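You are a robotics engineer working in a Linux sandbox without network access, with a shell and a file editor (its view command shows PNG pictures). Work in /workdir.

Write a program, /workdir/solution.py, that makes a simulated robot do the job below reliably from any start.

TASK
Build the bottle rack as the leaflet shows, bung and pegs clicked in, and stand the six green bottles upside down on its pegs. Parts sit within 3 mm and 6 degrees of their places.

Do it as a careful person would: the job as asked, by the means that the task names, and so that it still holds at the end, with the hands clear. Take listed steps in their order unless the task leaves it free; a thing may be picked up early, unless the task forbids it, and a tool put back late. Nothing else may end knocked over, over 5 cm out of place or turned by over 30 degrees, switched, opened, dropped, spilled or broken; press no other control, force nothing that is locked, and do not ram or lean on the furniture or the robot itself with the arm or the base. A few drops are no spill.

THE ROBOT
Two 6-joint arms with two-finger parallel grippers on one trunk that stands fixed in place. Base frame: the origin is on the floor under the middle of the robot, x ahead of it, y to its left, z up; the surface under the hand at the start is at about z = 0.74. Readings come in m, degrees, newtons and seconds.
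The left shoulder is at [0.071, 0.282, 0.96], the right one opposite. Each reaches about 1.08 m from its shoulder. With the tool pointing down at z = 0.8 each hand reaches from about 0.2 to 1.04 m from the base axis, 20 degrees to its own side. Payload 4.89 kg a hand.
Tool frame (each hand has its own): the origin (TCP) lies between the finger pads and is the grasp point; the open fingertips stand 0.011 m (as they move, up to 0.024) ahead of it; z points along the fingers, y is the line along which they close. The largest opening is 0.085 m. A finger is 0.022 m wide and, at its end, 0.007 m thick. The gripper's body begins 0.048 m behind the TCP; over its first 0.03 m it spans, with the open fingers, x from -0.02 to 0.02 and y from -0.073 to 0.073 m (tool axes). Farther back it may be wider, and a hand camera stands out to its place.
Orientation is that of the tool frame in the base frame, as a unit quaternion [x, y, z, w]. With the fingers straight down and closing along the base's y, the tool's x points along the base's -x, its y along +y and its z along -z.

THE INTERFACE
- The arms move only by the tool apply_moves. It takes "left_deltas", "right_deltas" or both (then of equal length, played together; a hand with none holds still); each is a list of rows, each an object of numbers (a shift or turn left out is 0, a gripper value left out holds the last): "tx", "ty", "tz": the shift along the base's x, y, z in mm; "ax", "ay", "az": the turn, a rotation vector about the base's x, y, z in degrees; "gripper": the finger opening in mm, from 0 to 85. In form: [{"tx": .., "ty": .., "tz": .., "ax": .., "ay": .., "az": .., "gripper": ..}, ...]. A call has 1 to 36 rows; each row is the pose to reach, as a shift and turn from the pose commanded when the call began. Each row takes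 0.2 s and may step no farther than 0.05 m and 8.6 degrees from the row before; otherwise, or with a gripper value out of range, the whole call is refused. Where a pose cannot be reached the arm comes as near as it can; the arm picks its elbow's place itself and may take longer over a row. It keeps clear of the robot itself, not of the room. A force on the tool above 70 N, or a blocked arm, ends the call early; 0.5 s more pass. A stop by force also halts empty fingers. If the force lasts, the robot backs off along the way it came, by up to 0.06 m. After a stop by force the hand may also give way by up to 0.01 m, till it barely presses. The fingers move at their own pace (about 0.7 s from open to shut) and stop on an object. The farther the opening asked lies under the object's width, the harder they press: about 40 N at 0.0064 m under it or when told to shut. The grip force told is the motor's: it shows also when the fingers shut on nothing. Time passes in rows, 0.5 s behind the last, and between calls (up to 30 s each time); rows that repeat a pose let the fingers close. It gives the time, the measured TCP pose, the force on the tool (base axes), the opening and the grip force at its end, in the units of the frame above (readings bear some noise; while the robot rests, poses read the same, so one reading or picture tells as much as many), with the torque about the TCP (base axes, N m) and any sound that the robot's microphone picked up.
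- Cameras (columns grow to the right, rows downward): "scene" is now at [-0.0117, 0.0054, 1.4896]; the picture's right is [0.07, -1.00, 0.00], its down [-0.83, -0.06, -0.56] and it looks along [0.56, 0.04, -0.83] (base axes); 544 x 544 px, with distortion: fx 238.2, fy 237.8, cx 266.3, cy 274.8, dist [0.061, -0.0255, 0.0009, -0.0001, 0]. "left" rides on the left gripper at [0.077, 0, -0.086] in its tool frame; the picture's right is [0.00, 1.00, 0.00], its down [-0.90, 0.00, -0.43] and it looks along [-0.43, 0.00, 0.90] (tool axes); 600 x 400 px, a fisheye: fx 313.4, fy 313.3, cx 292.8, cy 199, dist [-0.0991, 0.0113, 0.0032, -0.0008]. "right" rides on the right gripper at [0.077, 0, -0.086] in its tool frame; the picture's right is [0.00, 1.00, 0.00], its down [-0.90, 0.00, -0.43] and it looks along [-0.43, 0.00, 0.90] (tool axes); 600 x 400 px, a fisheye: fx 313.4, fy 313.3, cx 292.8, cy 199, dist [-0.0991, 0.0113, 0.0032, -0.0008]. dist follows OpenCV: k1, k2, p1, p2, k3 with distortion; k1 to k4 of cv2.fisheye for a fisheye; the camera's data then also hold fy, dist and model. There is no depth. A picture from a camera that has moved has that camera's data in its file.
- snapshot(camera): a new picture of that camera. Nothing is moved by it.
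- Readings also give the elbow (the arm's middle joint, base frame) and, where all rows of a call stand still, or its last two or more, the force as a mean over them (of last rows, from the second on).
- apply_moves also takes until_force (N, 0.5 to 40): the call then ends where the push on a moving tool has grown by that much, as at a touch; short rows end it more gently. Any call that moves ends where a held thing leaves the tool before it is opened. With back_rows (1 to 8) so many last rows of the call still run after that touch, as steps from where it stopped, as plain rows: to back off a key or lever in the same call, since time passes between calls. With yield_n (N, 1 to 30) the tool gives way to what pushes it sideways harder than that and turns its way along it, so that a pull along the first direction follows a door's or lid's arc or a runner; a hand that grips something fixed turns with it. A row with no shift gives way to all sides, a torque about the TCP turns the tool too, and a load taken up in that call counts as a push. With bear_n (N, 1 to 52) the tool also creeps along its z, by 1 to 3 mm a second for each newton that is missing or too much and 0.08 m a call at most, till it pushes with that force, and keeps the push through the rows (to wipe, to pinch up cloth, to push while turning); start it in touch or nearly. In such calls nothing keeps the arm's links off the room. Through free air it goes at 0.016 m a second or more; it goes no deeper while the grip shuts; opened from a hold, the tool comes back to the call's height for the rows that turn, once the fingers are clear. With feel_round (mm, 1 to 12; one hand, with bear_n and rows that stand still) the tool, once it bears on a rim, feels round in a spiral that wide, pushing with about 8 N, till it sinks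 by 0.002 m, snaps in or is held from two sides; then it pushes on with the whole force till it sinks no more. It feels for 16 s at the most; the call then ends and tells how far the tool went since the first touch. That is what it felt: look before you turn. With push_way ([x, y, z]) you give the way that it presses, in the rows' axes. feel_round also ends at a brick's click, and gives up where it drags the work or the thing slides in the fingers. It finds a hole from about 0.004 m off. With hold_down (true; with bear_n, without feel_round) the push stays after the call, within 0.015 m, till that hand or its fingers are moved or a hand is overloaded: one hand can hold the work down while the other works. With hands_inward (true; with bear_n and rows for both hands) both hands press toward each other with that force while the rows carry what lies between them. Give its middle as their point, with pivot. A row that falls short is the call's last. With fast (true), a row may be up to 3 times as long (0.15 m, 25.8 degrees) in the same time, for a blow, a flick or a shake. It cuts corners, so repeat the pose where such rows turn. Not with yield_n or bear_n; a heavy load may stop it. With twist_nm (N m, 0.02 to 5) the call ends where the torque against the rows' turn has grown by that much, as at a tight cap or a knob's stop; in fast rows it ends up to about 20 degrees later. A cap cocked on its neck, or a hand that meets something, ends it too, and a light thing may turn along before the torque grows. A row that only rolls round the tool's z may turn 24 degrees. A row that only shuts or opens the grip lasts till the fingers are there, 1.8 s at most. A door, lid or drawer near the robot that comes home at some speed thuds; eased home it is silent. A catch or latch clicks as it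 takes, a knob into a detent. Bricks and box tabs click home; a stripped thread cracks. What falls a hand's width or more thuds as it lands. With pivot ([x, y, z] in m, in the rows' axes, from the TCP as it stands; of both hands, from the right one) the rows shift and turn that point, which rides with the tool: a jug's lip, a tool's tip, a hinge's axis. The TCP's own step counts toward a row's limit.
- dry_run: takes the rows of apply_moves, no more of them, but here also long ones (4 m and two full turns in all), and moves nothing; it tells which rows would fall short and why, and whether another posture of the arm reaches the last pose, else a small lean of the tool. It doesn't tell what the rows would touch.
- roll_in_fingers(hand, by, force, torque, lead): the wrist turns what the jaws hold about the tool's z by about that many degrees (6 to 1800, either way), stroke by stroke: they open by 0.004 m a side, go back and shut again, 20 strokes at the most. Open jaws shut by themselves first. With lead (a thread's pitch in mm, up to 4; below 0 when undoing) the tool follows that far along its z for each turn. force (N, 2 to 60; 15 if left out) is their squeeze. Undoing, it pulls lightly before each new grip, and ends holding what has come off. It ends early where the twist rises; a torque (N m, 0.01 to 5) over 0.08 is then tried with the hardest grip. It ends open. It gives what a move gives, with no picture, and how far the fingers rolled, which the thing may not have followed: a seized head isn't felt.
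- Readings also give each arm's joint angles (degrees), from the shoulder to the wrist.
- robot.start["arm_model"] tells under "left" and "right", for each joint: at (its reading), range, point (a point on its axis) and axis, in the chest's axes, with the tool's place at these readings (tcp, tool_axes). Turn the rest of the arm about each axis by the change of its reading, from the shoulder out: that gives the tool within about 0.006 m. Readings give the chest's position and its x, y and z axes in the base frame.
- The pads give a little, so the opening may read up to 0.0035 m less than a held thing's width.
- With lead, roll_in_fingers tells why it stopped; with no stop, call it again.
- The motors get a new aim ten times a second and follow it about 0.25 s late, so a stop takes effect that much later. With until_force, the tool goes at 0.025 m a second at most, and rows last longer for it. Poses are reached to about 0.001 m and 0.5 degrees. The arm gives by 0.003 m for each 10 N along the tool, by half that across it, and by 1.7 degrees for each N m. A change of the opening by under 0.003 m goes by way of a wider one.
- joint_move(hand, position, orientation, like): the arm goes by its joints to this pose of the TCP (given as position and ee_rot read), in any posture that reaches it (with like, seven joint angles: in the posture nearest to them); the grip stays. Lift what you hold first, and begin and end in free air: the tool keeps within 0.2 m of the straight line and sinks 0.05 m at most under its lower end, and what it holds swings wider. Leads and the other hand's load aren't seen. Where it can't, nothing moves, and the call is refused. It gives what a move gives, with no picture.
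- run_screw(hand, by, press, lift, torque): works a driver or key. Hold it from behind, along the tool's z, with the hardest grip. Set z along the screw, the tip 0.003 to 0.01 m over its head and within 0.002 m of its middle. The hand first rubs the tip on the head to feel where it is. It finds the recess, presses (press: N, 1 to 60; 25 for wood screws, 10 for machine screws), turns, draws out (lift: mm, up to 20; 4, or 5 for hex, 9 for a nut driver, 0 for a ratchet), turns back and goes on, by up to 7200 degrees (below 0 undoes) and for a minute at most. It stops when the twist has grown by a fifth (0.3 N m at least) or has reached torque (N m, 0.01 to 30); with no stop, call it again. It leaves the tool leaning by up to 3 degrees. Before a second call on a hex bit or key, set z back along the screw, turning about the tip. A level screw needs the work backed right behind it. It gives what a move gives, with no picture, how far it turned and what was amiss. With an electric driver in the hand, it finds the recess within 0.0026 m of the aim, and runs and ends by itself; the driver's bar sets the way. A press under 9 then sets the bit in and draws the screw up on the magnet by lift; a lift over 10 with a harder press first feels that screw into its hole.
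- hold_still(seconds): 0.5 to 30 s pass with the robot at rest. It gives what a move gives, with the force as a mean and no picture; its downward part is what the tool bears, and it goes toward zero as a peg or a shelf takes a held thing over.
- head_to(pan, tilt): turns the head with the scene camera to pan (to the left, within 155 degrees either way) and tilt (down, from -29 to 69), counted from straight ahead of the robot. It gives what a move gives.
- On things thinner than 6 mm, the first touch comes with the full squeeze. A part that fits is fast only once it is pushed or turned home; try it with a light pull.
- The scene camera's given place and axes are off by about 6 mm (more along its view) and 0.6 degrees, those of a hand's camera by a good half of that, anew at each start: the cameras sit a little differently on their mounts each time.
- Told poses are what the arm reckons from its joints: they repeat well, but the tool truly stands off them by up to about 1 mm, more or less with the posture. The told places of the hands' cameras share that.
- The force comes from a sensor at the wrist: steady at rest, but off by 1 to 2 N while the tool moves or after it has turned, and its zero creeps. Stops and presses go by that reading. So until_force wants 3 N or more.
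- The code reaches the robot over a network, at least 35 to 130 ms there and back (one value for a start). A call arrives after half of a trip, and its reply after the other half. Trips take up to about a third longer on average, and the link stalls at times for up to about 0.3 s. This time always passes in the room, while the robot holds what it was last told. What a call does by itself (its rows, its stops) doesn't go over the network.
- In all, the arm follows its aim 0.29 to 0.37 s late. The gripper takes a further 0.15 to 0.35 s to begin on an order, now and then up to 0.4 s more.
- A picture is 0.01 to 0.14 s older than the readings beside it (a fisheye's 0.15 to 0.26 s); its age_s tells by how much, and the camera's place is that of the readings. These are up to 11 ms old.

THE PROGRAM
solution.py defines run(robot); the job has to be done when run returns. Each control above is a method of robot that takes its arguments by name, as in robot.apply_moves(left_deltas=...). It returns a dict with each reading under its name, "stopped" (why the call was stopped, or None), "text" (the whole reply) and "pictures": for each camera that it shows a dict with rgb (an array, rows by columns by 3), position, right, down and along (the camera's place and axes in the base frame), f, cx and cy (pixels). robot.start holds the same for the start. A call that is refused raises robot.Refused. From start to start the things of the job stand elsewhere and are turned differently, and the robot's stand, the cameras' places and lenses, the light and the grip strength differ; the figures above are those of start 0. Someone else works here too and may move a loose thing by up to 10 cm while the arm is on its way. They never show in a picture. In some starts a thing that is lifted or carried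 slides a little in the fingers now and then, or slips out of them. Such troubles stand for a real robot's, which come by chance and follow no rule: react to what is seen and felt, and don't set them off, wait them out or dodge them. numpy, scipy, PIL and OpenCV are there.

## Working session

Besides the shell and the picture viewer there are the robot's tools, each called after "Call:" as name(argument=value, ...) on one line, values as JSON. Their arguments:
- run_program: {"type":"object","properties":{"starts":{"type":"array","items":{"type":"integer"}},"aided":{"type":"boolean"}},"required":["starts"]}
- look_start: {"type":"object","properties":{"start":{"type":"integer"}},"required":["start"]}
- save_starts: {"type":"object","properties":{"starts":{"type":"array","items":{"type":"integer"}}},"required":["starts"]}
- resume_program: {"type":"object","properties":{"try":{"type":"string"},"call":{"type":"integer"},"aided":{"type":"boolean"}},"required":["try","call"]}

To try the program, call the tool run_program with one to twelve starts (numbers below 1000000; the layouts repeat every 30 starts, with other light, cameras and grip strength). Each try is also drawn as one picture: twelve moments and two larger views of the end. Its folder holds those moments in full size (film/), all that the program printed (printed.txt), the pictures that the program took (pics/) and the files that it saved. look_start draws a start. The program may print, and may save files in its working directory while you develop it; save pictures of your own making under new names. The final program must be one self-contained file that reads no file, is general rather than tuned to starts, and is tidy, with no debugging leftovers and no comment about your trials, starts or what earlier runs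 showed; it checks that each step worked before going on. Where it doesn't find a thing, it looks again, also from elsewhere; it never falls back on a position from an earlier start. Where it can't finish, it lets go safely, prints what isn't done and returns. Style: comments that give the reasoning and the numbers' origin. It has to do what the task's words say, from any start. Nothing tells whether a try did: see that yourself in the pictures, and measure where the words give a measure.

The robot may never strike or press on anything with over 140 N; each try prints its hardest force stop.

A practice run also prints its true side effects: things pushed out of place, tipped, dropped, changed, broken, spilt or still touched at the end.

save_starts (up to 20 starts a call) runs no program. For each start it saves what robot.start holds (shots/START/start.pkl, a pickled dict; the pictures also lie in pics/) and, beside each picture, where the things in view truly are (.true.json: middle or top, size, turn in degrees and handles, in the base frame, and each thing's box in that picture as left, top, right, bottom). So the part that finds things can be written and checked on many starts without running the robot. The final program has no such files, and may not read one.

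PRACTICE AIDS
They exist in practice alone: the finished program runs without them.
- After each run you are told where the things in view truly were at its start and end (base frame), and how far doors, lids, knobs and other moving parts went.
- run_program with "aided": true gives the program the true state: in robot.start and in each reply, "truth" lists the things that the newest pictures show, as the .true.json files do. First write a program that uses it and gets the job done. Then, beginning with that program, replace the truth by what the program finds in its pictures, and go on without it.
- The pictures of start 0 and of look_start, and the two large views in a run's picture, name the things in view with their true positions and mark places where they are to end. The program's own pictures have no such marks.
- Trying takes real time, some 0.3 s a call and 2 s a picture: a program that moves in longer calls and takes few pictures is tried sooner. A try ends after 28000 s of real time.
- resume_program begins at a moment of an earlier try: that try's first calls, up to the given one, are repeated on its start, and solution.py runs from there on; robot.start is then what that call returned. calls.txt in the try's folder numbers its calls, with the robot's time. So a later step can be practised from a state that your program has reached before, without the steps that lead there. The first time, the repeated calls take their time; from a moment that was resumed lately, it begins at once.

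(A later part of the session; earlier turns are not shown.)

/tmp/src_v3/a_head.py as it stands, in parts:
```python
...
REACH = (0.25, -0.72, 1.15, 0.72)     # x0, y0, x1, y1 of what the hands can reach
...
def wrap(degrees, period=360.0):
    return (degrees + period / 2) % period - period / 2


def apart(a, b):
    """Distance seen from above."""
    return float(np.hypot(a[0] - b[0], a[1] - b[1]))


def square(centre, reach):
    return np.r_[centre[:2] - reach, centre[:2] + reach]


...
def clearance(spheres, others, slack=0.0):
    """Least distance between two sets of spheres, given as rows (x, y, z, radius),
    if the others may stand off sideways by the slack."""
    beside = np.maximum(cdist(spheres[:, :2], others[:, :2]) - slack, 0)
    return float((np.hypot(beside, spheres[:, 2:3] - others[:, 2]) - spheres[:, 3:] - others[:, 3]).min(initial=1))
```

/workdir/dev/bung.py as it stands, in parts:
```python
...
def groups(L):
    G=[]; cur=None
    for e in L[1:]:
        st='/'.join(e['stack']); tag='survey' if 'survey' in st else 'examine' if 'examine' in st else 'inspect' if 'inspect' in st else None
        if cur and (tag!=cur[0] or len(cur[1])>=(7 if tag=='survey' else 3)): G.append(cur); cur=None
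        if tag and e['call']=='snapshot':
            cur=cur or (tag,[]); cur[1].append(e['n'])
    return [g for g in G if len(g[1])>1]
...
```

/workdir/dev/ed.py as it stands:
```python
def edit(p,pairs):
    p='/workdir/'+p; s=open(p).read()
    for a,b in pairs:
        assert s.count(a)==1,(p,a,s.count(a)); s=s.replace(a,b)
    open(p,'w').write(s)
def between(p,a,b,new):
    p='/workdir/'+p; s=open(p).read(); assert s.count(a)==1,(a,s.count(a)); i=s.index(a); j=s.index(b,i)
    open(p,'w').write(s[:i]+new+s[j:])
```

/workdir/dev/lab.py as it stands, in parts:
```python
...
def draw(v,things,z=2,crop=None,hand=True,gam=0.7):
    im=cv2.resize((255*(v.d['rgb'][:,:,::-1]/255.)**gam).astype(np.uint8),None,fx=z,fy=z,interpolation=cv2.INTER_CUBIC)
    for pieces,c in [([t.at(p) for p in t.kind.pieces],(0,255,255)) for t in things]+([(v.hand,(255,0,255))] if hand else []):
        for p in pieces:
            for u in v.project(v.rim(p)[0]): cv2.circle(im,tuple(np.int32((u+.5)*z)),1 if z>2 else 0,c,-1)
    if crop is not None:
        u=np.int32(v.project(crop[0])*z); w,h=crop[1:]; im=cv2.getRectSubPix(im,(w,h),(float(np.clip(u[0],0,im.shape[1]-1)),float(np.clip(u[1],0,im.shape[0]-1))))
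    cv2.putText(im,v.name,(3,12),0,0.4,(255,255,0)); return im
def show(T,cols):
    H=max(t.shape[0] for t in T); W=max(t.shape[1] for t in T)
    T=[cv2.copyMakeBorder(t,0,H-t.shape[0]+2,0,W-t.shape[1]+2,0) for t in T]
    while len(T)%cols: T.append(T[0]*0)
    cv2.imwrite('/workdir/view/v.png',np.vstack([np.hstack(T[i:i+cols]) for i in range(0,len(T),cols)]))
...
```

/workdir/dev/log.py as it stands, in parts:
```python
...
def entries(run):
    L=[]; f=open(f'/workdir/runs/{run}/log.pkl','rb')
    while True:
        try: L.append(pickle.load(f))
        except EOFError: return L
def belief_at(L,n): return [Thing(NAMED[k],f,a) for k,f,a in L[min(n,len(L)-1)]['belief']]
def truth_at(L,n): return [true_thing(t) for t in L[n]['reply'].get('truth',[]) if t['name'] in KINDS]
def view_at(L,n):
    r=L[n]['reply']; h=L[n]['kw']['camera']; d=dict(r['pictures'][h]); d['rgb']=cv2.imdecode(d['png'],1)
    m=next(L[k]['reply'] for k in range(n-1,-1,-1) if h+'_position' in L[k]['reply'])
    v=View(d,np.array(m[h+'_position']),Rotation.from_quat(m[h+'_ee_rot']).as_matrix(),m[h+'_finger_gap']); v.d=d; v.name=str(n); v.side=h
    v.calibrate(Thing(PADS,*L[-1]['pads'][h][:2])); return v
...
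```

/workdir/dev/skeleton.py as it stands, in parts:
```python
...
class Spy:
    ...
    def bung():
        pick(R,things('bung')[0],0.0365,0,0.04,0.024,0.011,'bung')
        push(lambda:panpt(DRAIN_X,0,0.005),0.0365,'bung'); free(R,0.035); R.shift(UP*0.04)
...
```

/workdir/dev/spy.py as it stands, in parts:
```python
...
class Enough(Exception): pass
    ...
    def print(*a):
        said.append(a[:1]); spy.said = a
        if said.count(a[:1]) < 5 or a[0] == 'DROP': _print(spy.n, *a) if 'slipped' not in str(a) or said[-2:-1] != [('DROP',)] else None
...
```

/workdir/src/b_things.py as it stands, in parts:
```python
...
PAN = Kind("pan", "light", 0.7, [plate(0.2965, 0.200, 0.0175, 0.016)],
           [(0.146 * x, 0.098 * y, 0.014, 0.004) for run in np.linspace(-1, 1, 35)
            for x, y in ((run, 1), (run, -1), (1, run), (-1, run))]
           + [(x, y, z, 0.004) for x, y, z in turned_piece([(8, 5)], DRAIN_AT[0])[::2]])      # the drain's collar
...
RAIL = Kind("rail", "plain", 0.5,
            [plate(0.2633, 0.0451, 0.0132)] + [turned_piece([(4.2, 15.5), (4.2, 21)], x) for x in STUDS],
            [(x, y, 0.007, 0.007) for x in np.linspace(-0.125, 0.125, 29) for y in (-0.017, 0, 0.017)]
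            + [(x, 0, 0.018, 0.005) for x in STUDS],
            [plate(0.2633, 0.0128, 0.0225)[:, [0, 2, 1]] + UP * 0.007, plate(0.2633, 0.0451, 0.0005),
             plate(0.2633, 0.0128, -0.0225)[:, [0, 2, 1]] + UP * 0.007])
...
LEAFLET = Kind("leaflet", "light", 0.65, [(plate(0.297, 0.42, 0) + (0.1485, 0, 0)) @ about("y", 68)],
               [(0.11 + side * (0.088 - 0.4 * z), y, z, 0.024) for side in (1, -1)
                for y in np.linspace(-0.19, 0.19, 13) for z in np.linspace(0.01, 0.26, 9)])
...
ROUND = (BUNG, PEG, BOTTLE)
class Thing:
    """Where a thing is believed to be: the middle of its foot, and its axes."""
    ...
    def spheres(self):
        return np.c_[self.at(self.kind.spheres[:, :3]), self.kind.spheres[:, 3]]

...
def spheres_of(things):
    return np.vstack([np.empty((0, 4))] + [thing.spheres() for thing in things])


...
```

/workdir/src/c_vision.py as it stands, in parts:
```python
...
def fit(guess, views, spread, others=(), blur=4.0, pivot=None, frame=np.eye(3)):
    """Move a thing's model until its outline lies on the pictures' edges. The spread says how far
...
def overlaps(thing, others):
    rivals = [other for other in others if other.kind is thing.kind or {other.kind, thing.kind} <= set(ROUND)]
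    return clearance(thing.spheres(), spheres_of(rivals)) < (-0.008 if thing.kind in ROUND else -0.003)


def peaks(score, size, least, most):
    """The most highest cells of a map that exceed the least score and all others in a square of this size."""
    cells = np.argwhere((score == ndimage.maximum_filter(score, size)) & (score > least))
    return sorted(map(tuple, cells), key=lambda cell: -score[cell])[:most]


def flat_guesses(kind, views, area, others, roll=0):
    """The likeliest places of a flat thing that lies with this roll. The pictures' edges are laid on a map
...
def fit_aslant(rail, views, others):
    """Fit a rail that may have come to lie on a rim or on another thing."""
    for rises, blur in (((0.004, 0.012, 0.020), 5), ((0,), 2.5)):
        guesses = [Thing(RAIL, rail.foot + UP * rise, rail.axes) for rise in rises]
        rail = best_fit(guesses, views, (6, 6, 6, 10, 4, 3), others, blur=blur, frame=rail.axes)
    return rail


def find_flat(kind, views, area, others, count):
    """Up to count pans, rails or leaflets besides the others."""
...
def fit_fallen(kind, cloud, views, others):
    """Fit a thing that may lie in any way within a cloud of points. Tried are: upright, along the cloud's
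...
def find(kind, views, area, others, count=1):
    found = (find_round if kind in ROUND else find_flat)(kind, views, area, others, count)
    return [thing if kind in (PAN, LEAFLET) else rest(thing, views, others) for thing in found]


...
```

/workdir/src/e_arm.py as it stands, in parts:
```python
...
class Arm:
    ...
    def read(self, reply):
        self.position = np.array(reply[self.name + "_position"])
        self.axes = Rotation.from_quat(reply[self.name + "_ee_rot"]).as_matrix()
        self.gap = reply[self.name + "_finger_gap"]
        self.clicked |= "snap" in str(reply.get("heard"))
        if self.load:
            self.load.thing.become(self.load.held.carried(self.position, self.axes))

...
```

Call:
run_program(starts=[16,17,18,20,21,22,23,24], aided=true)

```text
start 16: the program ran to its end; ended at 220 s after 96 calls; force stops 0; side effects: none; picture: runs/024_start16/film.png
truly, at the start (base frame, m): drip pan middle [0.575, 0.056, 0.749], turned -97.0 degrees; peg rail middle [0.535, -0.198, 0.755], turned 0.0 degrees; peg rail middle [0.535, -0.274, 0.755], turned 0.0 degrees; stubby beer bottle middle [0.403, 0.176, 0.815], turned -108.0 degrees; stubby beer bottle middle [0.464, 0.314, 0.819], turned -90.0 degrees; stubby beer bottle middle [0.662, 0.48, 0.819], turned 85.0 degrees; stubby beer bottle middle [0.387, 0.001, 0.815], turned 153.0 degrees; stubby beer bottle middle [0.448, 0.468, 0.819], turned -110.0 degrees; stubby beer bottle middle [0.53, 0.432, 0.819], turned 104.0 degrees; drain bung middle [0.431, -0.401, 0.756], turned -147.0 degrees; bottle peg middle [0.419, -0.113, 0.78], turned -174.0 degrees; bottle peg middle [0.73, -0.442, 0.78], turned -124.0 degrees; bottle peg middle [0.794, -0.29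, 0.78], turned 84.0 degrees; bottle peg middle [0.514, -0.504, 0.78], turned -44.0 degrees; bottle peg middle [0.61, -0.515, 0.78], turned -20.0 degrees; bottle peg middle [0.484, -0.401, 0.784], turned 75.0 degrees
truly, at the end (base frame, m): drip pan middle [0.576, 0.054, 0.749], turned -98.0 degrees; peg rail middle [0.628, 0.047, 0.755], turned 82.0 degrees; peg rail middle [0.525, 0.061, 0.755], turned 82.0 degrees; stubby beer bottle middle [0.403, 0.176, 0.815], turned -108.0 degrees; stubby beer bottle middle [0.464, 0.314, 0.819], turned -90.0 degrees; stubby beer bottle middle [0.662, 0.48, 0.819], turned 85.0 degrees; stubby beer bottle middle [0.387, 0.001, 0.815], turned 153.0 degrees; stubby beer bottle middle [0.448, 0.468, 0.819], turned -110.0 degrees; stubby beer bottle middle [0.53, 0.432, 0.819], turned 104.0 degrees; drain bung middle [0.57, 0.009, 0.757], turned -125.0 degrees; bottle peg middle [0.419, -0.113, 0.78], turned -174.0 degrees; bottle peg middle [0.73, -0.442, 0.78], turned -124.0 degrees; bottle peg middle [0.794, -0.29, 0.78], turned 84.0 degrees; bottle peg middle [0.514, -0.504, 0.78], turned -44.0 degrees; bottle peg middle [0.61, -0.515, 0.78], turned -20.0 degrees; bottle peg middle [0.484, -0.401, 0.784], turned 75.0 degrees
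31 DROP rail right [ 0.6  -0.02  0.86]
45 DROP rail right [0.63 0.05 0.83]
71 Setback: a rail has not gone down between its ribs.
96 cut short

start 17: the program ran to its end; ended at 224 s after 103 calls; force stops 0; side effects: none; picture: runs/024_start17/film.png
truly, at the start (base frame, m): drip pan middle [0.649, 0.097, 0.749], turned -83.0 degrees; peg rail middle [0.635, -0.148, 0.755], turned 0.0 degrees; peg rail middle [0.635, -0.224, 0.755], turned 0.0 degrees; stubby beer bottle middle [0.502, 0.475, 0.819], turned -171.0 degrees; stubby beer bottle middle [0.472, 0.192, 0.815], turned 114.0 degrees; stubby beer bottle middle [0.602, 0.504, 0.819], turned 109.0 degrees; stubby beer bottle middle [0.648, 0.338, 0.819], turned -70.0 degrees; stubby beer bottle middle [0.766, 0.501, 0.819], turned -54.0 degrees; stubby beer bottle middle [0.736, 0.329, 0.819], turned -71.0 degrees; drain bung middle [0.844, -0.169, 0.752], turned 132.0 degrees; bottle peg middle [0.488, 0.104, 0.78], turned -75.0 degrees; bottle peg middle [0.629, -0.432, 0.78], turned -106.0 degrees; bottle peg middle [0.436, -0.229, 0.78], turned -117.0 degrees; bottle peg middle [0.716, -0.406, 0.78], turned -167.0 degrees; bottle peg middle [0.502, -0.297, 0.784], turned -130.0 degrees; bottle peg middle [0.968, -0.217, 0.78], turned 121.0 degrees
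truly, at the end (base frame, m): drip pan middle [0.649, 0.097, 0.749], turned -82.0 degrees; peg rail middle [0.701, 0.104, 0.755], turned 98.0 degrees; peg rail middle [0.598, 0.09, 0.755], turned 98.0 degrees; stubby beer bottle middle [0.502, 0.475, 0.819], turned -171.0 degrees; stubby beer bottle middle [0.472, 0.192, 0.815], turned 114.0 degrees; stubby beer bottle middle [0.602, 0.504, 0.819], turned 109.0 degrees; stubby beer bottle middle [0.648, 0.338, 0.819], turned -70.0 degrees; stubby beer bottle middle [0.766, 0.501, 0.819], turned -54.0 degrees; stubby beer bottle middle [0.736, 0.329, 0.819], turned -71.0 degrees; drain bung middle [0.655, 0.051, 0.757], turned 140.0 degrees; bottle peg middle [0.488, 0.104, 0.78], turned -75.0 degrees; bottle peg middle [0.629, -0.432, 0.78], turned -106.0 degrees; bottle peg middle [0.436, -0.229, 0.78], turned -117.0 degrees; bottle peg middle [0.716, -0.406, 0.78], turned -167.0 degrees; bottle peg middle [0.502, -0.297, 0.784], turned -130.0 degrees; bottle peg middle [0.968, -0.217, 0.78], turned 121.0 degrees
31 DROP rail right [ 0.65 -0.09  0.83]
45 Setback: the right hand's load slipped out.
58 DROP rail right [0.7  0.1  0.83]
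103 cut short

start 18: the program ran to its end; ended at 133 s after 56 calls; force stops 0; side effects: none; picture: runs/024_start18/film.png
truly, at the start (base frame, m): drip pan middle [0.533, 0.044, 0.749], turned 2.0 degrees; peg rail middle [0.535, -0.198, 0.755], turned 0.0 degrees; peg rail middle [0.535, -0.274, 0.755], turned 0.0 degrees; stubby beer bottle middle [0.414, 0.395, 0.819], turned -89.0 degrees; stubby beer bottle middle [0.415, 0.285, 0.819], turned -89.0 degrees; stubby beer bottle middle [0.55, 0.406, 0.819], turned -152.0 degrees; stubby beer bottle middle [0.509, 0.286, 0.819], turned -89.0 degrees; stubby beer bottle middle [0.664, 0.381, 0.819], turned 64.0 degrees; stubby beer bottle middle [0.603, 0.288, 0.819], turned -89.0 degrees; drain bung middle [0.438, -0.107, 0.752], turned 169.0 degrees; bottle peg middle [0.619, -0.461, 0.78], turned 13.0 degrees; bottle peg middle [0.522, -0.469, 0.78], turned 103.0 degrees; bottle peg middle [0.557, -0.109, 0.78], turned 93.0 degrees; bottle peg middle [0.828, -0.213, 0.78], turned -104.0 degrees; bottle peg middle [0.811, -0.299, 0.78], turned -115.0 degrees; bottle peg middle [0.346, -0.297, 0.78], turned -68.0 degrees
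truly, at the end (base frame, m): drip pan middle [0.533, 0.045, 0.749], turned 2.0 degrees; peg rail middle [0.531, 0.096, 0.755], turned 2.0 degrees; peg rail middle [0.535, -0.008, 0.755], turned 2.0 degrees; stubby beer bottle middle [0.414, 0.395, 0.819], turned -89.0 degrees; stubby beer bottle middle [0.415, 0.285, 0.819], turned -89.0 degrees; stubby beer bottle middle [0.55, 0.406, 0.819], turned -152.0 degrees; stubby beer bottle middle [0.509, 0.286, 0.819], turned -89.0 degrees; stubby beer bottle middle [0.664, 0.381, 0.819], turned 64.0 degrees; stubby beer bottle middle [0.603, 0.288, 0.819], turned -89.0 degrees; drain bung middle [0.579, 0.046, 0.757], turned 171.0 degrees; bottle peg middle [0.619, -0.461, 0.78], turned 13.0 degrees; bottle peg middle [0.522, -0.469, 0.78], turned 103.0 degrees; bottle peg middle [0.557, -0.109, 0.78], turned 93.0 degrees; bottle peg middle [0.828, -0.213, 0.78], turned -104.0 degrees; bottle peg middle [0.811, -0.299, 0.78], turned -115.0 degrees; bottle peg middle [0.346, -0.297, 0.78], turned -68.0 degrees
31 DROP rail right [0.53 0.1  0.81]
47 DROP rail right [ 0.53 -0.01  0.79]
56 cut short

start 20: the program ran to its end; ended at 199 s after 92 calls; force stops 0; side effects: none; picture: runs/024_start20/film.png
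truly, at the start (base frame, m): drip pan middle [0.74, -0.019, 0.749], turned -85.0 degrees; peg rail middle [0.685, -0.248, 0.755], turned 0.0 degrees; peg rail middle [0.685, -0.324, 0.755], turned 0.0 degrees; stubby beer bottle middle [0.563, 0.111, 0.815], turned 96.0 degrees; stubby beer bottle middle [0.539, -0.001, 0.815], turned 121.0 degrees; stubby beer bottle middle [0.534, 0.249, 0.819], turned 6.0 degrees; stubby beer bottle middle [0.668, 0.254, 0.819], turned -158.0 degrees; stubby beer bottle middle [0.617, 0.406, 0.819], turned 66.0 degrees; stubby beer bottle middle [0.784, 0.29, 0.819], turned 98.0 degrees; drain bung middle [0.711, -0.395, 0.756], turned 129.0 degrees; bottle peg middle [0.539, -0.425, 0.784], turned 10.0 degrees; bottle peg middle [0.84, -0.546, 0.78], turned 48.0 degrees; bottle peg middle [0.641, -0.419, 0.784], turned -33.0 degrees; bottle peg middle [0.641, -0.539, 0.78], turned 72.0 degrees; bottle peg middle [0.535, -0.115, 0.78], turned 88.0 degrees; bottle peg middle [0.774, -0.576, 0.78], turned 53.0 degrees
truly, at the end (base frame, m): drip pan middle [0.739, -0.019, 0.749], turned -84.0 degrees; peg rail middle [0.791, -0.014, 0.755], turned 96.0 degrees; peg rail middle [0.687, -0.024, 0.755], turned 96.0 degrees; stubby beer bottle middle [0.563, 0.111, 0.815], turned 96.0 degrees; stubby beer bottle middle [0.539, -0.001, 0.815], turned 121.0 degrees; stubby beer bottle middle [0.534, 0.249, 0.819], turned 6.0 degrees; stubby beer bottle middle [0.668, 0.254, 0.819], turned -158.0 degrees; stubby beer bottle middle [0.617, 0.406, 0.819], turned 66.0 degrees; stubby beer bottle middle [0.784, 0.29, 0.819], turned 98.0 degrees; drain bung middle [0.744, -0.065, 0.757], turned 144.0 degrees; bottle peg middle [0.539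, -0.425, 0.784], turned 10.0 degrees; bottle peg middle [0.84, -0.546, 0.78], turned 48.0 degrees; bottle peg middle [0.641, -0.419, 0.784], turned -33.0 degrees; bottle peg middle [0.641, -0.539, 0.78], turned 72.0 degrees; bottle peg middle [0.535, -0.115, 0.78], turned 88.0 degrees; bottle peg middle [0.774, -0.576, 0.78], turned 53.0 degrees
30 DROP rail right [ 0.79 -0.01  0.81]
46 DROP rail right [ 0.79 -0.01  0.79]
92 cut short

start 21: the program ran to its end; ended at 174 s after 73 calls; force stops 0; side effects: none; picture: runs/024_start21/film.png
truly, at the start (base frame, m): drip pan middle [0.598, 0.027, 0.749], turned -87.0 degrees; peg rail middle [0.585, -0.198, 0.755], turned 0.0 degrees; peg rail middle [0.585, -0.274, 0.755], turned 0.0 degrees; stubby beer bottle middle [0.449, 0.426, 0.819], turned -64.0 degrees; stubby beer bottle middle [0.692, 0.237, 0.819], turned 172.0 degrees; stubby beer bottle middle [0.584, 0.257, 0.819], turned 177.0 degrees; stubby beer bottle middle [0.449, 0.341, 0.819], turned -9.0 degrees; stubby beer bottle middle [0.631, 0.377, 0.819], turned -116.0 degrees; stubby beer bottle middle [0.418, 0.027, 0.815], turned 125.0 degrees; drain bung middle [0.64, -0.519, 0.752], turned -45.0 degrees; bottle peg middle [0.518, -0.518, 0.78], turned -106.0 degrees; bottle peg middle [0.514, -0.401, 0.784], turned 142.0 degrees; bottle peg middle [0.444, -0.398, 0.784], turned -119.0 degrees; bottle peg middle [0.44, -0.1, 0.78], turned -170.0 degrees; bottle peg middle [0.692, -0.486, 0.78], turned -91.0 degrees; bottle peg middle [0.684, -0.352, 0.784], turned 58.0 degrees
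truly, at the end (base frame, m): drip pan middle [0.598, 0.027, 0.749], turned -87.0 degrees; peg rail middle [0.65, 0.03, 0.755], turned 93.0 degrees; peg rail middle [0.546, 0.024, 0.755], turned 94.0 degrees; stubby beer bottle middle [0.449, 0.426, 0.819], turned -64.0 degrees; stubby beer bottle middle [0.692, 0.237, 0.819], turned 172.0 degrees; stubby beer bottle middle [0.584, 0.257, 0.819], turned 177.0 degrees; stubby beer bottle middle [0.449, 0.341, 0.819], turned -9.0 degrees; stubby beer bottle middle [0.631, 0.377, 0.819], turned -116.0 degrees; stubby beer bottle middle [0.418, 0.027, 0.815], turned 125.0 degrees; drain bung middle [0.601, -0.019, 0.757], turned -31.0 degrees; bottle peg middle [0.518, -0.518, 0.78], turned -106.0 degrees; bottle peg middle [0.514, -0.401, 0.784], turned 142.0 degrees; bottle peg middle [0.444, -0.398, 0.784], turned -119.0 degrees; bottle peg middle [0.44, -0.1, 0.78], turned -170.0 degrees; bottle peg middle [0.692, -0.486, 0.78], turned -91.0 degrees; bottle peg middle [0.684, -0.352, 0.784], turned 58.0 degrees
31 DROP rail right [0.65 0.03 0.81]
45 DROP rail right [ 0.57 -0.12  0.83]
73 cut short

start 22: the program ran to its end; ended at 198 s after 90 calls; force stops 0; side effects: none; picture: runs/024_start22/film.png
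truly, at the start (base frame, m): drip pan middle [0.754, -0.031, 0.749], turned -82.0 degrees; peg rail middle [0.735, -0.248, 0.755], turned 0.0 degrees; peg rail middle [0.735, -0.324, 0.755], turned 0.0 degrees; stubby beer bottle middle [0.777, 0.309, 0.819], turned -84.0 degrees; stubby beer bottle middle [0.575, 0.088, 0.815], turned -9.0 degrees; stubby beer bottle middle [0.598, 0.388, 0.819], turned 156.0 degrees; stubby beer bottle middle [0.608, 0.239, 0.819], turned -159.0 degrees; stubby beer bottle middle [0.821, 0.396, 0.819], turned -142.0 degrees; stubby beer bottle middle [0.693, 0.328, 0.819], turned -14.0 degrees; drain bung middle [0.671, -0.565, 0.752], turned 98.0 degrees; bottle peg middle [0.582, -0.17, 0.78], turned -6.0 degrees; bottle peg middle [0.944, -0.405, 0.78], turned -38.0 degrees; bottle peg middle [0.676, -0.409, 0.784], turned 136.0 degrees; bottle peg middle [0.75, -0.426, 0.784], turned 106.0 degrees; bottle peg middle [0.625, -0.529, 0.78], turned 93.0 degrees; bottle peg middle [0.534, -0.435, 0.78], turned 137.0 degrees
truly, at the end (base frame, m): drip pan middle [0.754, -0.03, 0.749], turned -82.0 degrees; peg rail middle [0.805, -0.023, 0.755], turned 98.0 degrees; peg rail middle [0.702, -0.037, 0.755], turned 98.0 degrees; stubby beer bottle middle [0.777, 0.309, 0.819], turned -84.0 degrees; stubby beer bottle middle [0.575, 0.088, 0.815], turned -9.0 degrees; stubby beer bottle middle [0.598, 0.388, 0.819], turned 156.0 degrees; stubby beer bottle middle [0.608, 0.239, 0.819], turned -159.0 degrees; stubby beer bottle middle [0.821, 0.396, 0.819], turned -142.0 degrees; stubby beer bottle middle [0.693, 0.328, 0.819], turned -14.0 degrees; drain bung middle [0.76, -0.076, 0.757], turned 126.0 degrees; bottle peg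 middle [0.582, -0.17, 0.78], turned -6.0 degrees; bottle peg middle [0.944, -0.405, 0.78], turned -38.0 degrees; bottle peg middle [0.676, -0.409, 0.784], turned 136.0 degrees; bottle peg middle [0.75, -0.426, 0.784], turned 106.0 degrees; bottle peg middle [0.625, -0.529, 0.78], turned 93.0 degrees; bottle peg middle [0.534, -0.435, 0.78], turned 137.0 degrees
31 DROP rail right [ 0.76 -0.16  0.83]
45 DROP rail right [ 0.78 -0.11  0.83]
90 cut short

start 23: the program ran to its end; ended at 214 s after 100 calls; force stops 0; side effects: none; picture: runs/024_start23/film.png
truly, at the start (base frame, m): drip pan middle [0.622, -0.032, 0.749], turned -93.0 degrees; peg rail middle [0.585, -0.248, 0.755], turned 0.0 degrees; peg rail middle [0.585, -0.324, 0.755], turned 0.0 degrees; stubby beer bottle middle [0.543, 0.204, 0.819], turned -168.0 degrees; stubby beer bottle middle [0.456, 0.002, 0.815], turned 139.0 degrees; stubby beer bottle middle [0.585, 0.327, 0.819], turned -3.0 degrees; stubby beer bottle middle [0.456, 0.109, 0.815], turned -27.0 degrees; stubby beer bottle middle [0.715, 0.387, 0.819], turned 47.0 degrees; stubby beer bottle middle [0.671, 0.29, 0.819], turned 29.0 degrees; drain bung middle [0.638, -0.509, 0.752], turned 108.0 degrees; bottle peg middle [0.536, -0.575, 0.78], turned 163.0 degrees; bottle peg middle [0.392, -0.255, 0.78], turned -157.0 degrees; bottle peg middle [0.464, -0.074, 0.78], turned 144.0 degrees; bottle peg middle [0.668, -0.45, 0.784], turned -65.0 degrees; bottle peg middle [0.861, -0.39, 0.78], turned 56.0 degrees; bottle peg middle [0.486, -0.511, 0.78], turned -88.0 degrees
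truly, at the end (base frame, m): drip pan middle [0.622, -0.033, 0.749], turned -93.0 degrees; peg rail middle [0.674, -0.035, 0.755], turned 87.0 degrees; peg rail middle [0.571, -0.03, 0.755], turned 87.0 degrees; stubby beer bottle middle [0.543, 0.204, 0.819], turned -168.0 degrees; stubby beer bottle middle [0.456, 0.002, 0.815], turned 139.0 degrees; stubby beer bottle middle [0.585, 0.327, 0.819], turned -3.0 degrees; stubby beer bottle middle [0.456, 0.109, 0.815], turned -27.0 degrees; stubby beer bottle middle [0.715, 0.387, 0.819], turned 47.0 degrees; stubby beer bottle middle [0.671, 0.29, 0.819], turned 29.0 degrees; drain bung middle [0.62, -0.079, 0.757], turned 96.0 degrees; bottle peg middle [0.536, -0.575, 0.78], turned 163.0 degrees; bottle peg middle [0.392, -0.255, 0.78], turned -157.0 degrees; bottle peg middle [0.464, -0.074, 0.78], turned 144.0 degrees; bottle peg middle [0.668, -0.454, 0.784], turned -65.0 degrees; bottle peg middle [0.861, -0.39, 0.78], turned 56.0 degrees; bottle peg middle [0.486, -0.511, 0.78], turned -88.0 degrees
29 DROP rail right [ 0.58 -0.25  0.82]
43 DROP rail right [ 0.63 -0.13  0.83]
73 Setback: a rail is not where it was seen.
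100 cut short

start 24: the program ran to its end; ended at 575 s after 211 calls; force stops 0; side effects: none; picture: runs/024_start24/film.png
truly, at the start (base frame, m): drip pan middle [0.669, -0.038, 0.749], turned -99.0 degrees; peg rail middle [0.639, -0.286, 0.755], turned 1.0 degrees; peg rail middle [0.64, -0.362, 0.755], turned 1.0 degrees; stubby beer bottle middle [0.602, 0.343, 0.819], turned 12.0 degrees; stubby beer bottle middle [0.475, 0.047, 0.815], turned -111.0 degrees; stubby beer bottle middle [0.667, 0.201, 0.819], turned -149.0 degrees; stubby beer bottle middle [0.495, 0.377, 0.819], turned 26.0 degrees; stubby beer bottle middle [0.714, 0.329, 0.819], turned -39.0 degrees; stubby beer bottle middle [0.495, 0.199, 0.819], turned -14.0 degrees; drain bung middle [0.919, -0.385, 0.752], turned -100.0 degrees; bottle peg middle [0.716, -0.419, 0.784], turned -40.0 degrees; bottle peg middle [0.525, -0.596, 0.78], turned 164.0 degrees; bottle peg middle [0.492, -0.177, 0.78], turned -13.0 degrees; bottle peg middle [0.932, -0.487, 0.78], turned 15.0 degrees; bottle peg middle [0.446, -0.521, 0.78], turned -71.0 degrees; bottle peg middle [0.774, -0.551, 0.78], turned 145.0 degrees
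truly, at the end (base frame, m): drip pan middle [0.669, -0.039, 0.749], turned -99.0 degrees; peg rail middle [0.721, -0.046, 0.755], turned 81.0 degrees; peg rail middle [0.62, -0.217, 0.768], turned 27.0 degrees; stubby beer bottle middle [0.602, 0.343, 0.819], turned 12.0 degrees; stubby beer bottle middle [0.475, 0.047, 0.815], turned -111.0 degrees; stubby beer bottle middle [0.667, 0.201, 0.819], turned -149.0 degrees; stubby beer bottle middle [0.495, 0.377, 0.819], turned 26.0 degrees; stubby beer bottle middle [0.714, 0.329, 0.819], turned -39.0 degrees; stubby beer bottle middle [0.495, 0.199, 0.819], turned -14.0 degrees; drain bung middle [0.662, -0.084, 0.757], turned -89.0 degrees; bottle peg middle [0.716, -0.419, 0.784], turned -40.0 degrees; bottle peg middle [0.525, -0.596, 0.78], turned 164.0 degrees; bottle peg middle [0.492, -0.177, 0.78], turned -13.0 degrees; bottle peg middle [0.932, -0.487, 0.78], turned 15.0 degrees; bottle peg middle [0.446, -0.521, 0.78], turned -71.0 degrees; bottle peg middle [0.774, -0.551, 0.78], turned 145.0 degrees
32 DROP rail right [ 0.72 -0.05  0.79]
43 Setback: a rail is not where it was seen.
56 DROP rail right [ 0.62 -0.11  0.82]
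81 Setback: no rail is within sight and reach.
solution.py:1403: UserWarning: Gimbal lock detected. Setting third angle to zero since it is not possible to uniquely determine all angles.
  for option in placings(load, place, cost)]
106 Setback: a rail is not where it was seen.
131 Setback: a rail is not where it was seen.
141 Setback: the left arm fell short.
144 Setback: the left arm fell short.
146 Setback: the left arm fell short.
148 Setback: the left arm fell short.
211 Not done: the second rail, the first row of pegs, the second row of pegs, the first row of bottles, the second row of bottles.
```

```bash
cd /workdir; python dev/log.py 024_start24 41 152 | cut -c1-140 | grep -v "look_round/travel\|survey/travel\|(same)"
```

```text
41 inspect/look_round/look
42 fetch/take/approach/travel r 638 -366 821 1 -0 0 g54 F[0 0 0]
43 fetch/take/approach/look
        rail true [0.623, -0.304, 0.755] yaw 6 tilt 0 | err [ 15 -62  -1] dyaw -5.3 tilt 0
  >> Setback: a rail is not where it was seen.
44  r 638 -366 821 1 -0 0 g54 F[0 0 0]
45 free_empty_hands/release/fingers r 638 -366 822 1 -0 0 g69 F[0 0 0]
51 inspect/look_round/look
52 fetch/take/approach/travel r 624 -305 821 6 0 -0 g54 F[ 0 -1  0]
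53 fetch/take/approach/look
54 fetch/take/lower r 622 -305 772 6 0 -0 g54 F[0 0 0]
55 fetch/take/grip/fingers r 622 -305 772 6 0 -0 g46 F[0 0 0]
56 fetch/take/lift r 622 -305 822 6 0 -0 g46 F[0 0 0]
  >> DROP rail right [ 0.62 -0.11  0.82]
57 lay_rail/approach/travel r 620 -114 816 58 0 0 g71 F[-1  1 -2] STOP the held thing left the tool
  >> Setback: the right hand's load slipped out.
58  r 620 -115 816 58 0 0 g71 F[-1  1 -1]
59 free_empty_hands/release/fingers r 620 -115 816 59 0 -0 g85 F[-1  1 -2]
61 inspect/look_round/look
        rail true [0.62, -0.217, 0.768] yaw 27 tilt 3 | err [103 169 -14] dyaw 54.4 tilt 0
66 inspect/survey/make_way_for/travel r 420 -500 1110 1 -0 0 g85 F[0 0 0]
73 inspect/survey/make_way_for/travel l 421 500 1110 0 0 -0 g85 F[1 0 0]
81 inspect/survey/look
        rail true [0.62, -0.217, 0.768] yaw 27 tilt 3 | err [101 168 -14] dyaw 54.5 tilt 0
  >> Setback: no rail is within sight and reach.
82  r 520 -500 1110 40 0 0 g85 F[ 0  1 -1]
89 inspect/survey/make_way_for/travel r 420 -500 1110 -0 -0 0 g85 F[1 0 0]
96 inspect/survey/make_way_for/travel l 420 500 1109 -0 -0 0 g85 F[0 0 0]
104 inspect/survey/look
        rail true [0.62, -0.217, 0.768] yaw 27 tilt 3 | err [ 96 171 -14] dyaw 54.3 tilt 0
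105 fetch/take/approach/travel r 558 -18 848 81 -2 3 g40 F[-1  1 -2]
  >> Setback: a rail is not where it was seen.
107  r 558 -18 848 81 -2 3 g40 F[-1  1 -2]
108 free_empty_hands/release/fingers r 558 -18 848 81 -2 3 g56 F[-1  1 -2]
115 inspect/survey/make_way_for/travel r 420 -500 1110 0 0 -1 g85 F[0 0 0]
129 inspect/survey/look
        rail true [0.62, -0.217, 0.768] yaw 27 tilt 3 | err [ 99 169 -14] dyaw 54.4 tilt 0
130 fetch/take/approach/travel r 414 249 847 89 3 -36 g40 F[-1  2 -1]
  >> Setback: a rail is not where it was seen.
132  r 414 249 847 88 3 -35 g40 F[-1  2 -1]
133 free_empty_hands/release/fingers r 414 249 847 88 3 -35 g55 F[-2  2 -2]
140 fetch/take/approach/make_way_for/travel r 420 -500 1110 0 0 -0 g85 F[0 0 0]
141 fetch/take/approach/travel l 270 284 964 47 18 -27 g64 F[ 2 -1 -1]
  >> Setback: the left arm fell short.
142  r 421 -500 1110 0 0 -0 g85 F[1 0 1]
143 free_empty_hands/release/fingers l 271 284 964 47 19 -27 g79 F[ 2 -1 -2]
  >> Setback: the left arm fell short.
145  r 421 -500 1110 0 0 -0 g85 F[0 0 0]
  >> Setback: the left arm fell short.
147  r 421 -500 1110 0 0 -0 g85 F[1 1 0]
  >> Setback: the left arm fell short.
149  r 421 -500 1110 0 0 -0 g85 F[1 0 0]
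  >> Setback: the left arm fell short.
151  r 421 -500 1110 0 0 -0 g85 F[1 1 0]
```

```bash
cd /workdir && cat > /tmp/a.py <<'E'
import sys; sys.argv=['x']; __name__='x'
exec(open('/workdir/dev/log.py').read())
L=entries('024_start24'); T=[]
for n in (61,63,65,75):
    v=view_at(L,n); T.append(draw(v,[t for t in belief_at(L,66) if t.kind in (RAIL,PAN)],1,hand=False))
show(T,2)
for n in (141,144,146): print(L[n]['reply']['text'][:900],'\n')
print([t.t for t in truth_at(L,65) if t.kind is RAIL])
E
python /tmp/a.py
```

```text
time_s: 415.0
left_position: [0.2699, 0.2836, 0.9639]
left_ee_rot: [-0.415, 0.866, -0.15, 0.235]
left_wrist_force: [2.3, -0.7, -1.3]
left_ft_torque: [0.17, 0.2, -0.04]
left_finger_gap: 0.0644
left_grip_force: 0.1
left_joint angles: [-10.8, -77.5, 0.0, 158.0, 111.7, 80.7, 43.1]
left_elbow: [-0.3461, 0.336, 1.0519]
left hand out of reach, approached as far as the arm can: row 9 (row 9: the arm would meet the robot's body; short by 0.004 m and 1.0 degrees)
right_position: [0.4203, -0.4995, 1.1105]
right_ee_rot: [-0.004, 1.0, -0.002, 0.0]
right_wrist_force: [0.1, 0.3, 0.1]
right_ft_torque: [-0.03, 0.01, -0.01]
right_finger_gap: 0.0853
right_grip_force: 0.1
right_joint angles: [-33.6, -20.4, 0.0, 111.3, 91.0, 90.2, -34.0]
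right_elbow: [-0.06, -0.3319, 1.358]
left joints allow a turn about the tool's z of: [10.0, -130.0]
chest position: [-0.0001, 0.0001, 0.96]
chest axes: [[1.0, 0.0, 0.0002],  

time_s: 421.3
left_position: [0.2685, 0.2799, 0.9649]
left_ee_rot: [-0.375, 0.885, -0.16, 0.226]
left_wrist_force: [2.1, -1.0, -1.0]
left_ft_torque: [0.17, 0.19, -0.02]
left_finger_gap: 0.0853
left_grip_force: 0.0
left_joint angles: [-20.1, -84.2, 0.0, 156.4, 100.1, 73.4, 30.0]
left_elbow: [-0.335, 0.268, 1.0031]
left hand out of reach, approached as far as the arm can: row 3 (row 3: the arm would meet the robot's body; short by 0.004 m and 6.0 degrees)
right_position: [0.4207, -0.5, 1.1102]
right_ee_rot: [-0.004, 1.0, -0.003, 0.001]
right_wrist_force: [0.6, 0.1, 0.6]
right_ft_torque: [0.0, 0.08, -0.02]
right_finger_gap: 0.0853
right_grip_force: 0.0
right_joint angles: [-33.6, -20.4, 0.0, 111.3, 91.1, 90.2, -34.0]
right_elbow: [-0.06, -0.3319, 1.358]
left joints allow a turn about the tool's z of: [0.0, 0.0]
chest position: [0.0002, -0.0001, 0.96]
chest axes: [[1.0, 0.0, -0.0001], [0.0,  

time_s: 425.9
left_position: [0.2684, 0.2799, 0.965]
left_ee_rot: [-0.375, 0.885, -0.16, 0.225]
left_wrist_force: [2.1, -0.8, -0.7]
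left_ft_torque: [0.17, 0.2, -0.03]
left_finger_gap: 0.0853
left_grip_force: 0.0
left_joint angles: [-20.1, -84.1, 0.0, 156.3, 100.1, 73.4, 30.0]
left_elbow: [-0.335, 0.268, 1.0031]
left hand out of reach, approached as far as the arm can: row 1 (row 1: the arm would meet the robot's body; short by 0.003 m and 6.0 degrees)
right_position: [0.4206, -0.4999, 1.1102]
right_ee_rot: [-0.004, 1.0, -0.003, 0.001]
right_wrist_force: [0.2, 0.5, 0.3]
right_ft_torque: [-0.06, 0.02, -0.01]
right_finger_gap: 0.0853
right_grip_force: 0.1
right_joint angles: [-33.6, -20.4, 0.0, 111.3, 91.1, 90.2, -34.0]
right_elbow: [-0.06, -0.3319, 1.358]
left joints allow a turn about the tool's z of: [0.0, 0.0]
chest position: [0.0001, 0.0, 0.96]
chest axes: [[1.0, 0.0, 0.0], [0.0, 1.0,  

[{'name': 'peg rail', 'centre': [0.721, -0.046, 0.755], 'size': [0.264, 0.046, 0.023], 'yaw': 81.0, 'tilt': 0, 'foot_top_z': [0.744, 0.767]}, {'name': 'peg rail', 'centre': [0.62, -0.217, 0.768], 'size': [0.264, 0.046, 0.023], 'yaw': 27.0, 'tilt': 3, 'foot_top_z': [0.751, 0.784]}]
```

View /workdir/view/v.png

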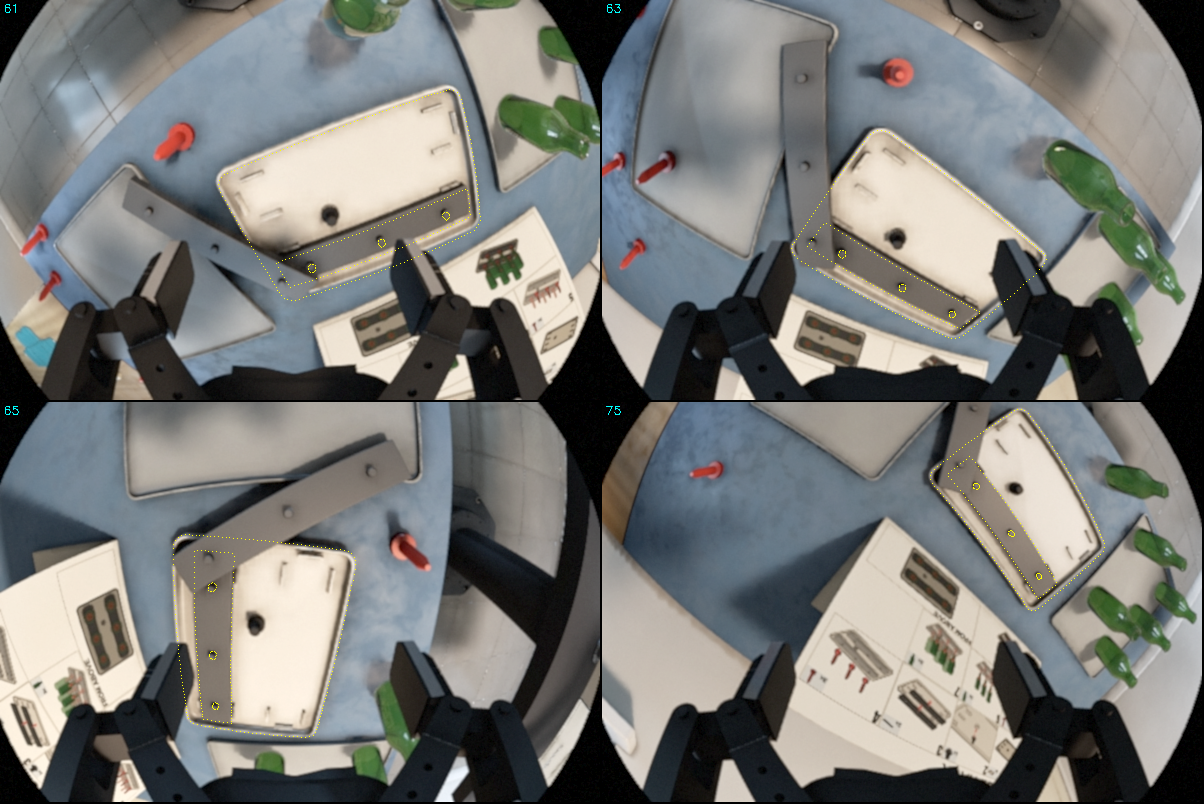

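```bash
cd /workdir && cat > /tmp/e.py <<'E'
exec(open('/workdir/dev/ed.py').read())
between('src/c_vision.py',"def overlaps(","def peaks(",'''def overlaps(thing, others, share=0.0):
    """Whether more than this share of a thing lies within others that it could be mistaken for."""
    rivals = spheres_of(other for other in others if other.kind is thing.kind or {other.kind, thing.kind} <= set(ROUND))
    depth = 0.008 if thing.kind in ROUND else 0.003
    return np.mean([clearance(sphere[None], rivals) < -depth for sphere in thing.spheres()]) > share


''')
between('src/c_vision.py',"def find_flat(","def fit_fallen(",'''def find_flat(kind, views, area, others, count):
    """Up to count pans, rails or leaflets besides the others."""
    spread = {PAN: (5, 5, 0, 0, 0, 2), RAIL: (4, 4, 2, 0, 0, 2), LEAFLET: (10, 20, 0, 0, 1, 3)}[kind]
    level = sorted((fit(guess, views, spread, others, blur=2.5 if kind is RAIL else 4)
                    for guess in flat_guesses(kind, views, area, others)), key=lambda thing: -thing.match)
    found = []

    def free(things, share):
        return [thing for thing in things if not overlaps(thing, others + found, share)]

    while len(found) < count:
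        best = next((thing for thing in free(level, 0) if thing.seen > 1), Thing(kind, np.zeros(3)))
        for roll in (0, 180, 90, -90) if kind is RAIL else ():
            if not best.certain:
                # A guess lies at the floor's height, so it cuts into a rail that the true one lies across.
                guesses = free(flat_guesses(kind, views, area, others, roll) if roll else level, 0.6)[:5]
                for thing in free([fit_aslant(guess, views, others) for guess in guesses], 0.15):
                    # Without its studs in full view, a rail is easily mimicked by the rims of the trays.
                    if thing.seen > 1 and thing.match > best.match + 0.05 and (thing.certain or not roll):
                        best = thing
        if not best.convincing:
            break
        found.append(best)
    return found


''')
E
python /tmp/e.py; cat > dev/rails.py <<'E'
"""rails.py i n [pattern]: rail finder against truth on logged groups of pictures with a rail that is neither home nor seated"""
import sys; A=sys.argv[1:]; sys.argv=['x']
exec(open('/workdir/dev/bung.py').read())
k=0
for f in sorted(glob.glob('/workdir/runs/%s/log.pkl'%(A[2] if len(A)>2 else '0*'))):
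    run=f.split('/')[-2]
    if run[:3] in('017','023') or run in('018_start12','018_start4','018_start5'): continue
    L=entries(run); done={}
    for tag,ns in groups(L):
        if ns[0]<15: continue
        B=belief_at(L,ns[-1]); pan=[b for b in B if b.kind is PAN][0]
        for t in truth_at(L,ns[-1]) if tag!='survey' else truth_at(L,ns[-2]):
            c=np.array(t.t['centre'])
            if t.kind is not RAIL or any(b.kind is RAIL and apart(b.middle,c)<.005 for b in B): continue
            key=tuple(c.round(2)); done[key]=done.get(key,0)+1
            if done[key]>3: continue
            k+=1
            if k%int(A[1])!=int(A[0]): continue
            V=[view_at(L,n) for n in ns]; O=[b for b in B if b.kind is not RAIL or any(x.kind is RAIL and x is not t and apart(b.middle,x.t['centre'])<.01 for n in ns for x in truth_at(L,n))]
            t0=time.time(); F=find(RAIL,V,REACH if tag=='survey' else square(c,.3),O)
            s='%s %s %d true z %.0f tilt %d'%(run,tag,ns[-1],c[2]*1e3,t.t['tilt'])
            print(s,*(['err',((F[0].middle-c)*1000).round(),'dyaw %.1f tilt %d match %.2f'%(wrap(F[0].yaw-t.yaw,180),F[0].tilt,F[0].match)] if F else ['NONE']),'%.0fs'%(time.time()-t0),flush=True)
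E
for i in 0 1; do OMP_NUM_THREADS=1 timeout 560 python dev/rails.py $i 2 > /tmp/c$i.txt 2>&1 & done; wait; sort /tmp/c0.txt /tmp/c1.txt
```

```text
                               ~~~~~~~~~~~~~~~~~~~~~~~~~~~~~~~^^^
                               ~~~~~~~~~~~~~~~~~~~~~~~~~~~~~~~^^^
    B=belief_at(L,ns[-1]); pan=[b for b in B if b.kind is PAN][0]
    B=belief_at(L,ns[-1]); pan=[b for b in B if b.kind is PAN][0]
  File "/workdir/dev/rails.py", line 11, in <module>
  File "/workdir/dev/rails.py", line 11, in <module>
016_start10 inspect 74 true z 760 tilt 180 err [-3. -1.  4.] dyaw 0.2 tilt 176 match 0.96 6s
IndexError: list index out of range
IndexError: list index out of range
Traceback (most recent call last):
Traceback (most recent call last):
```

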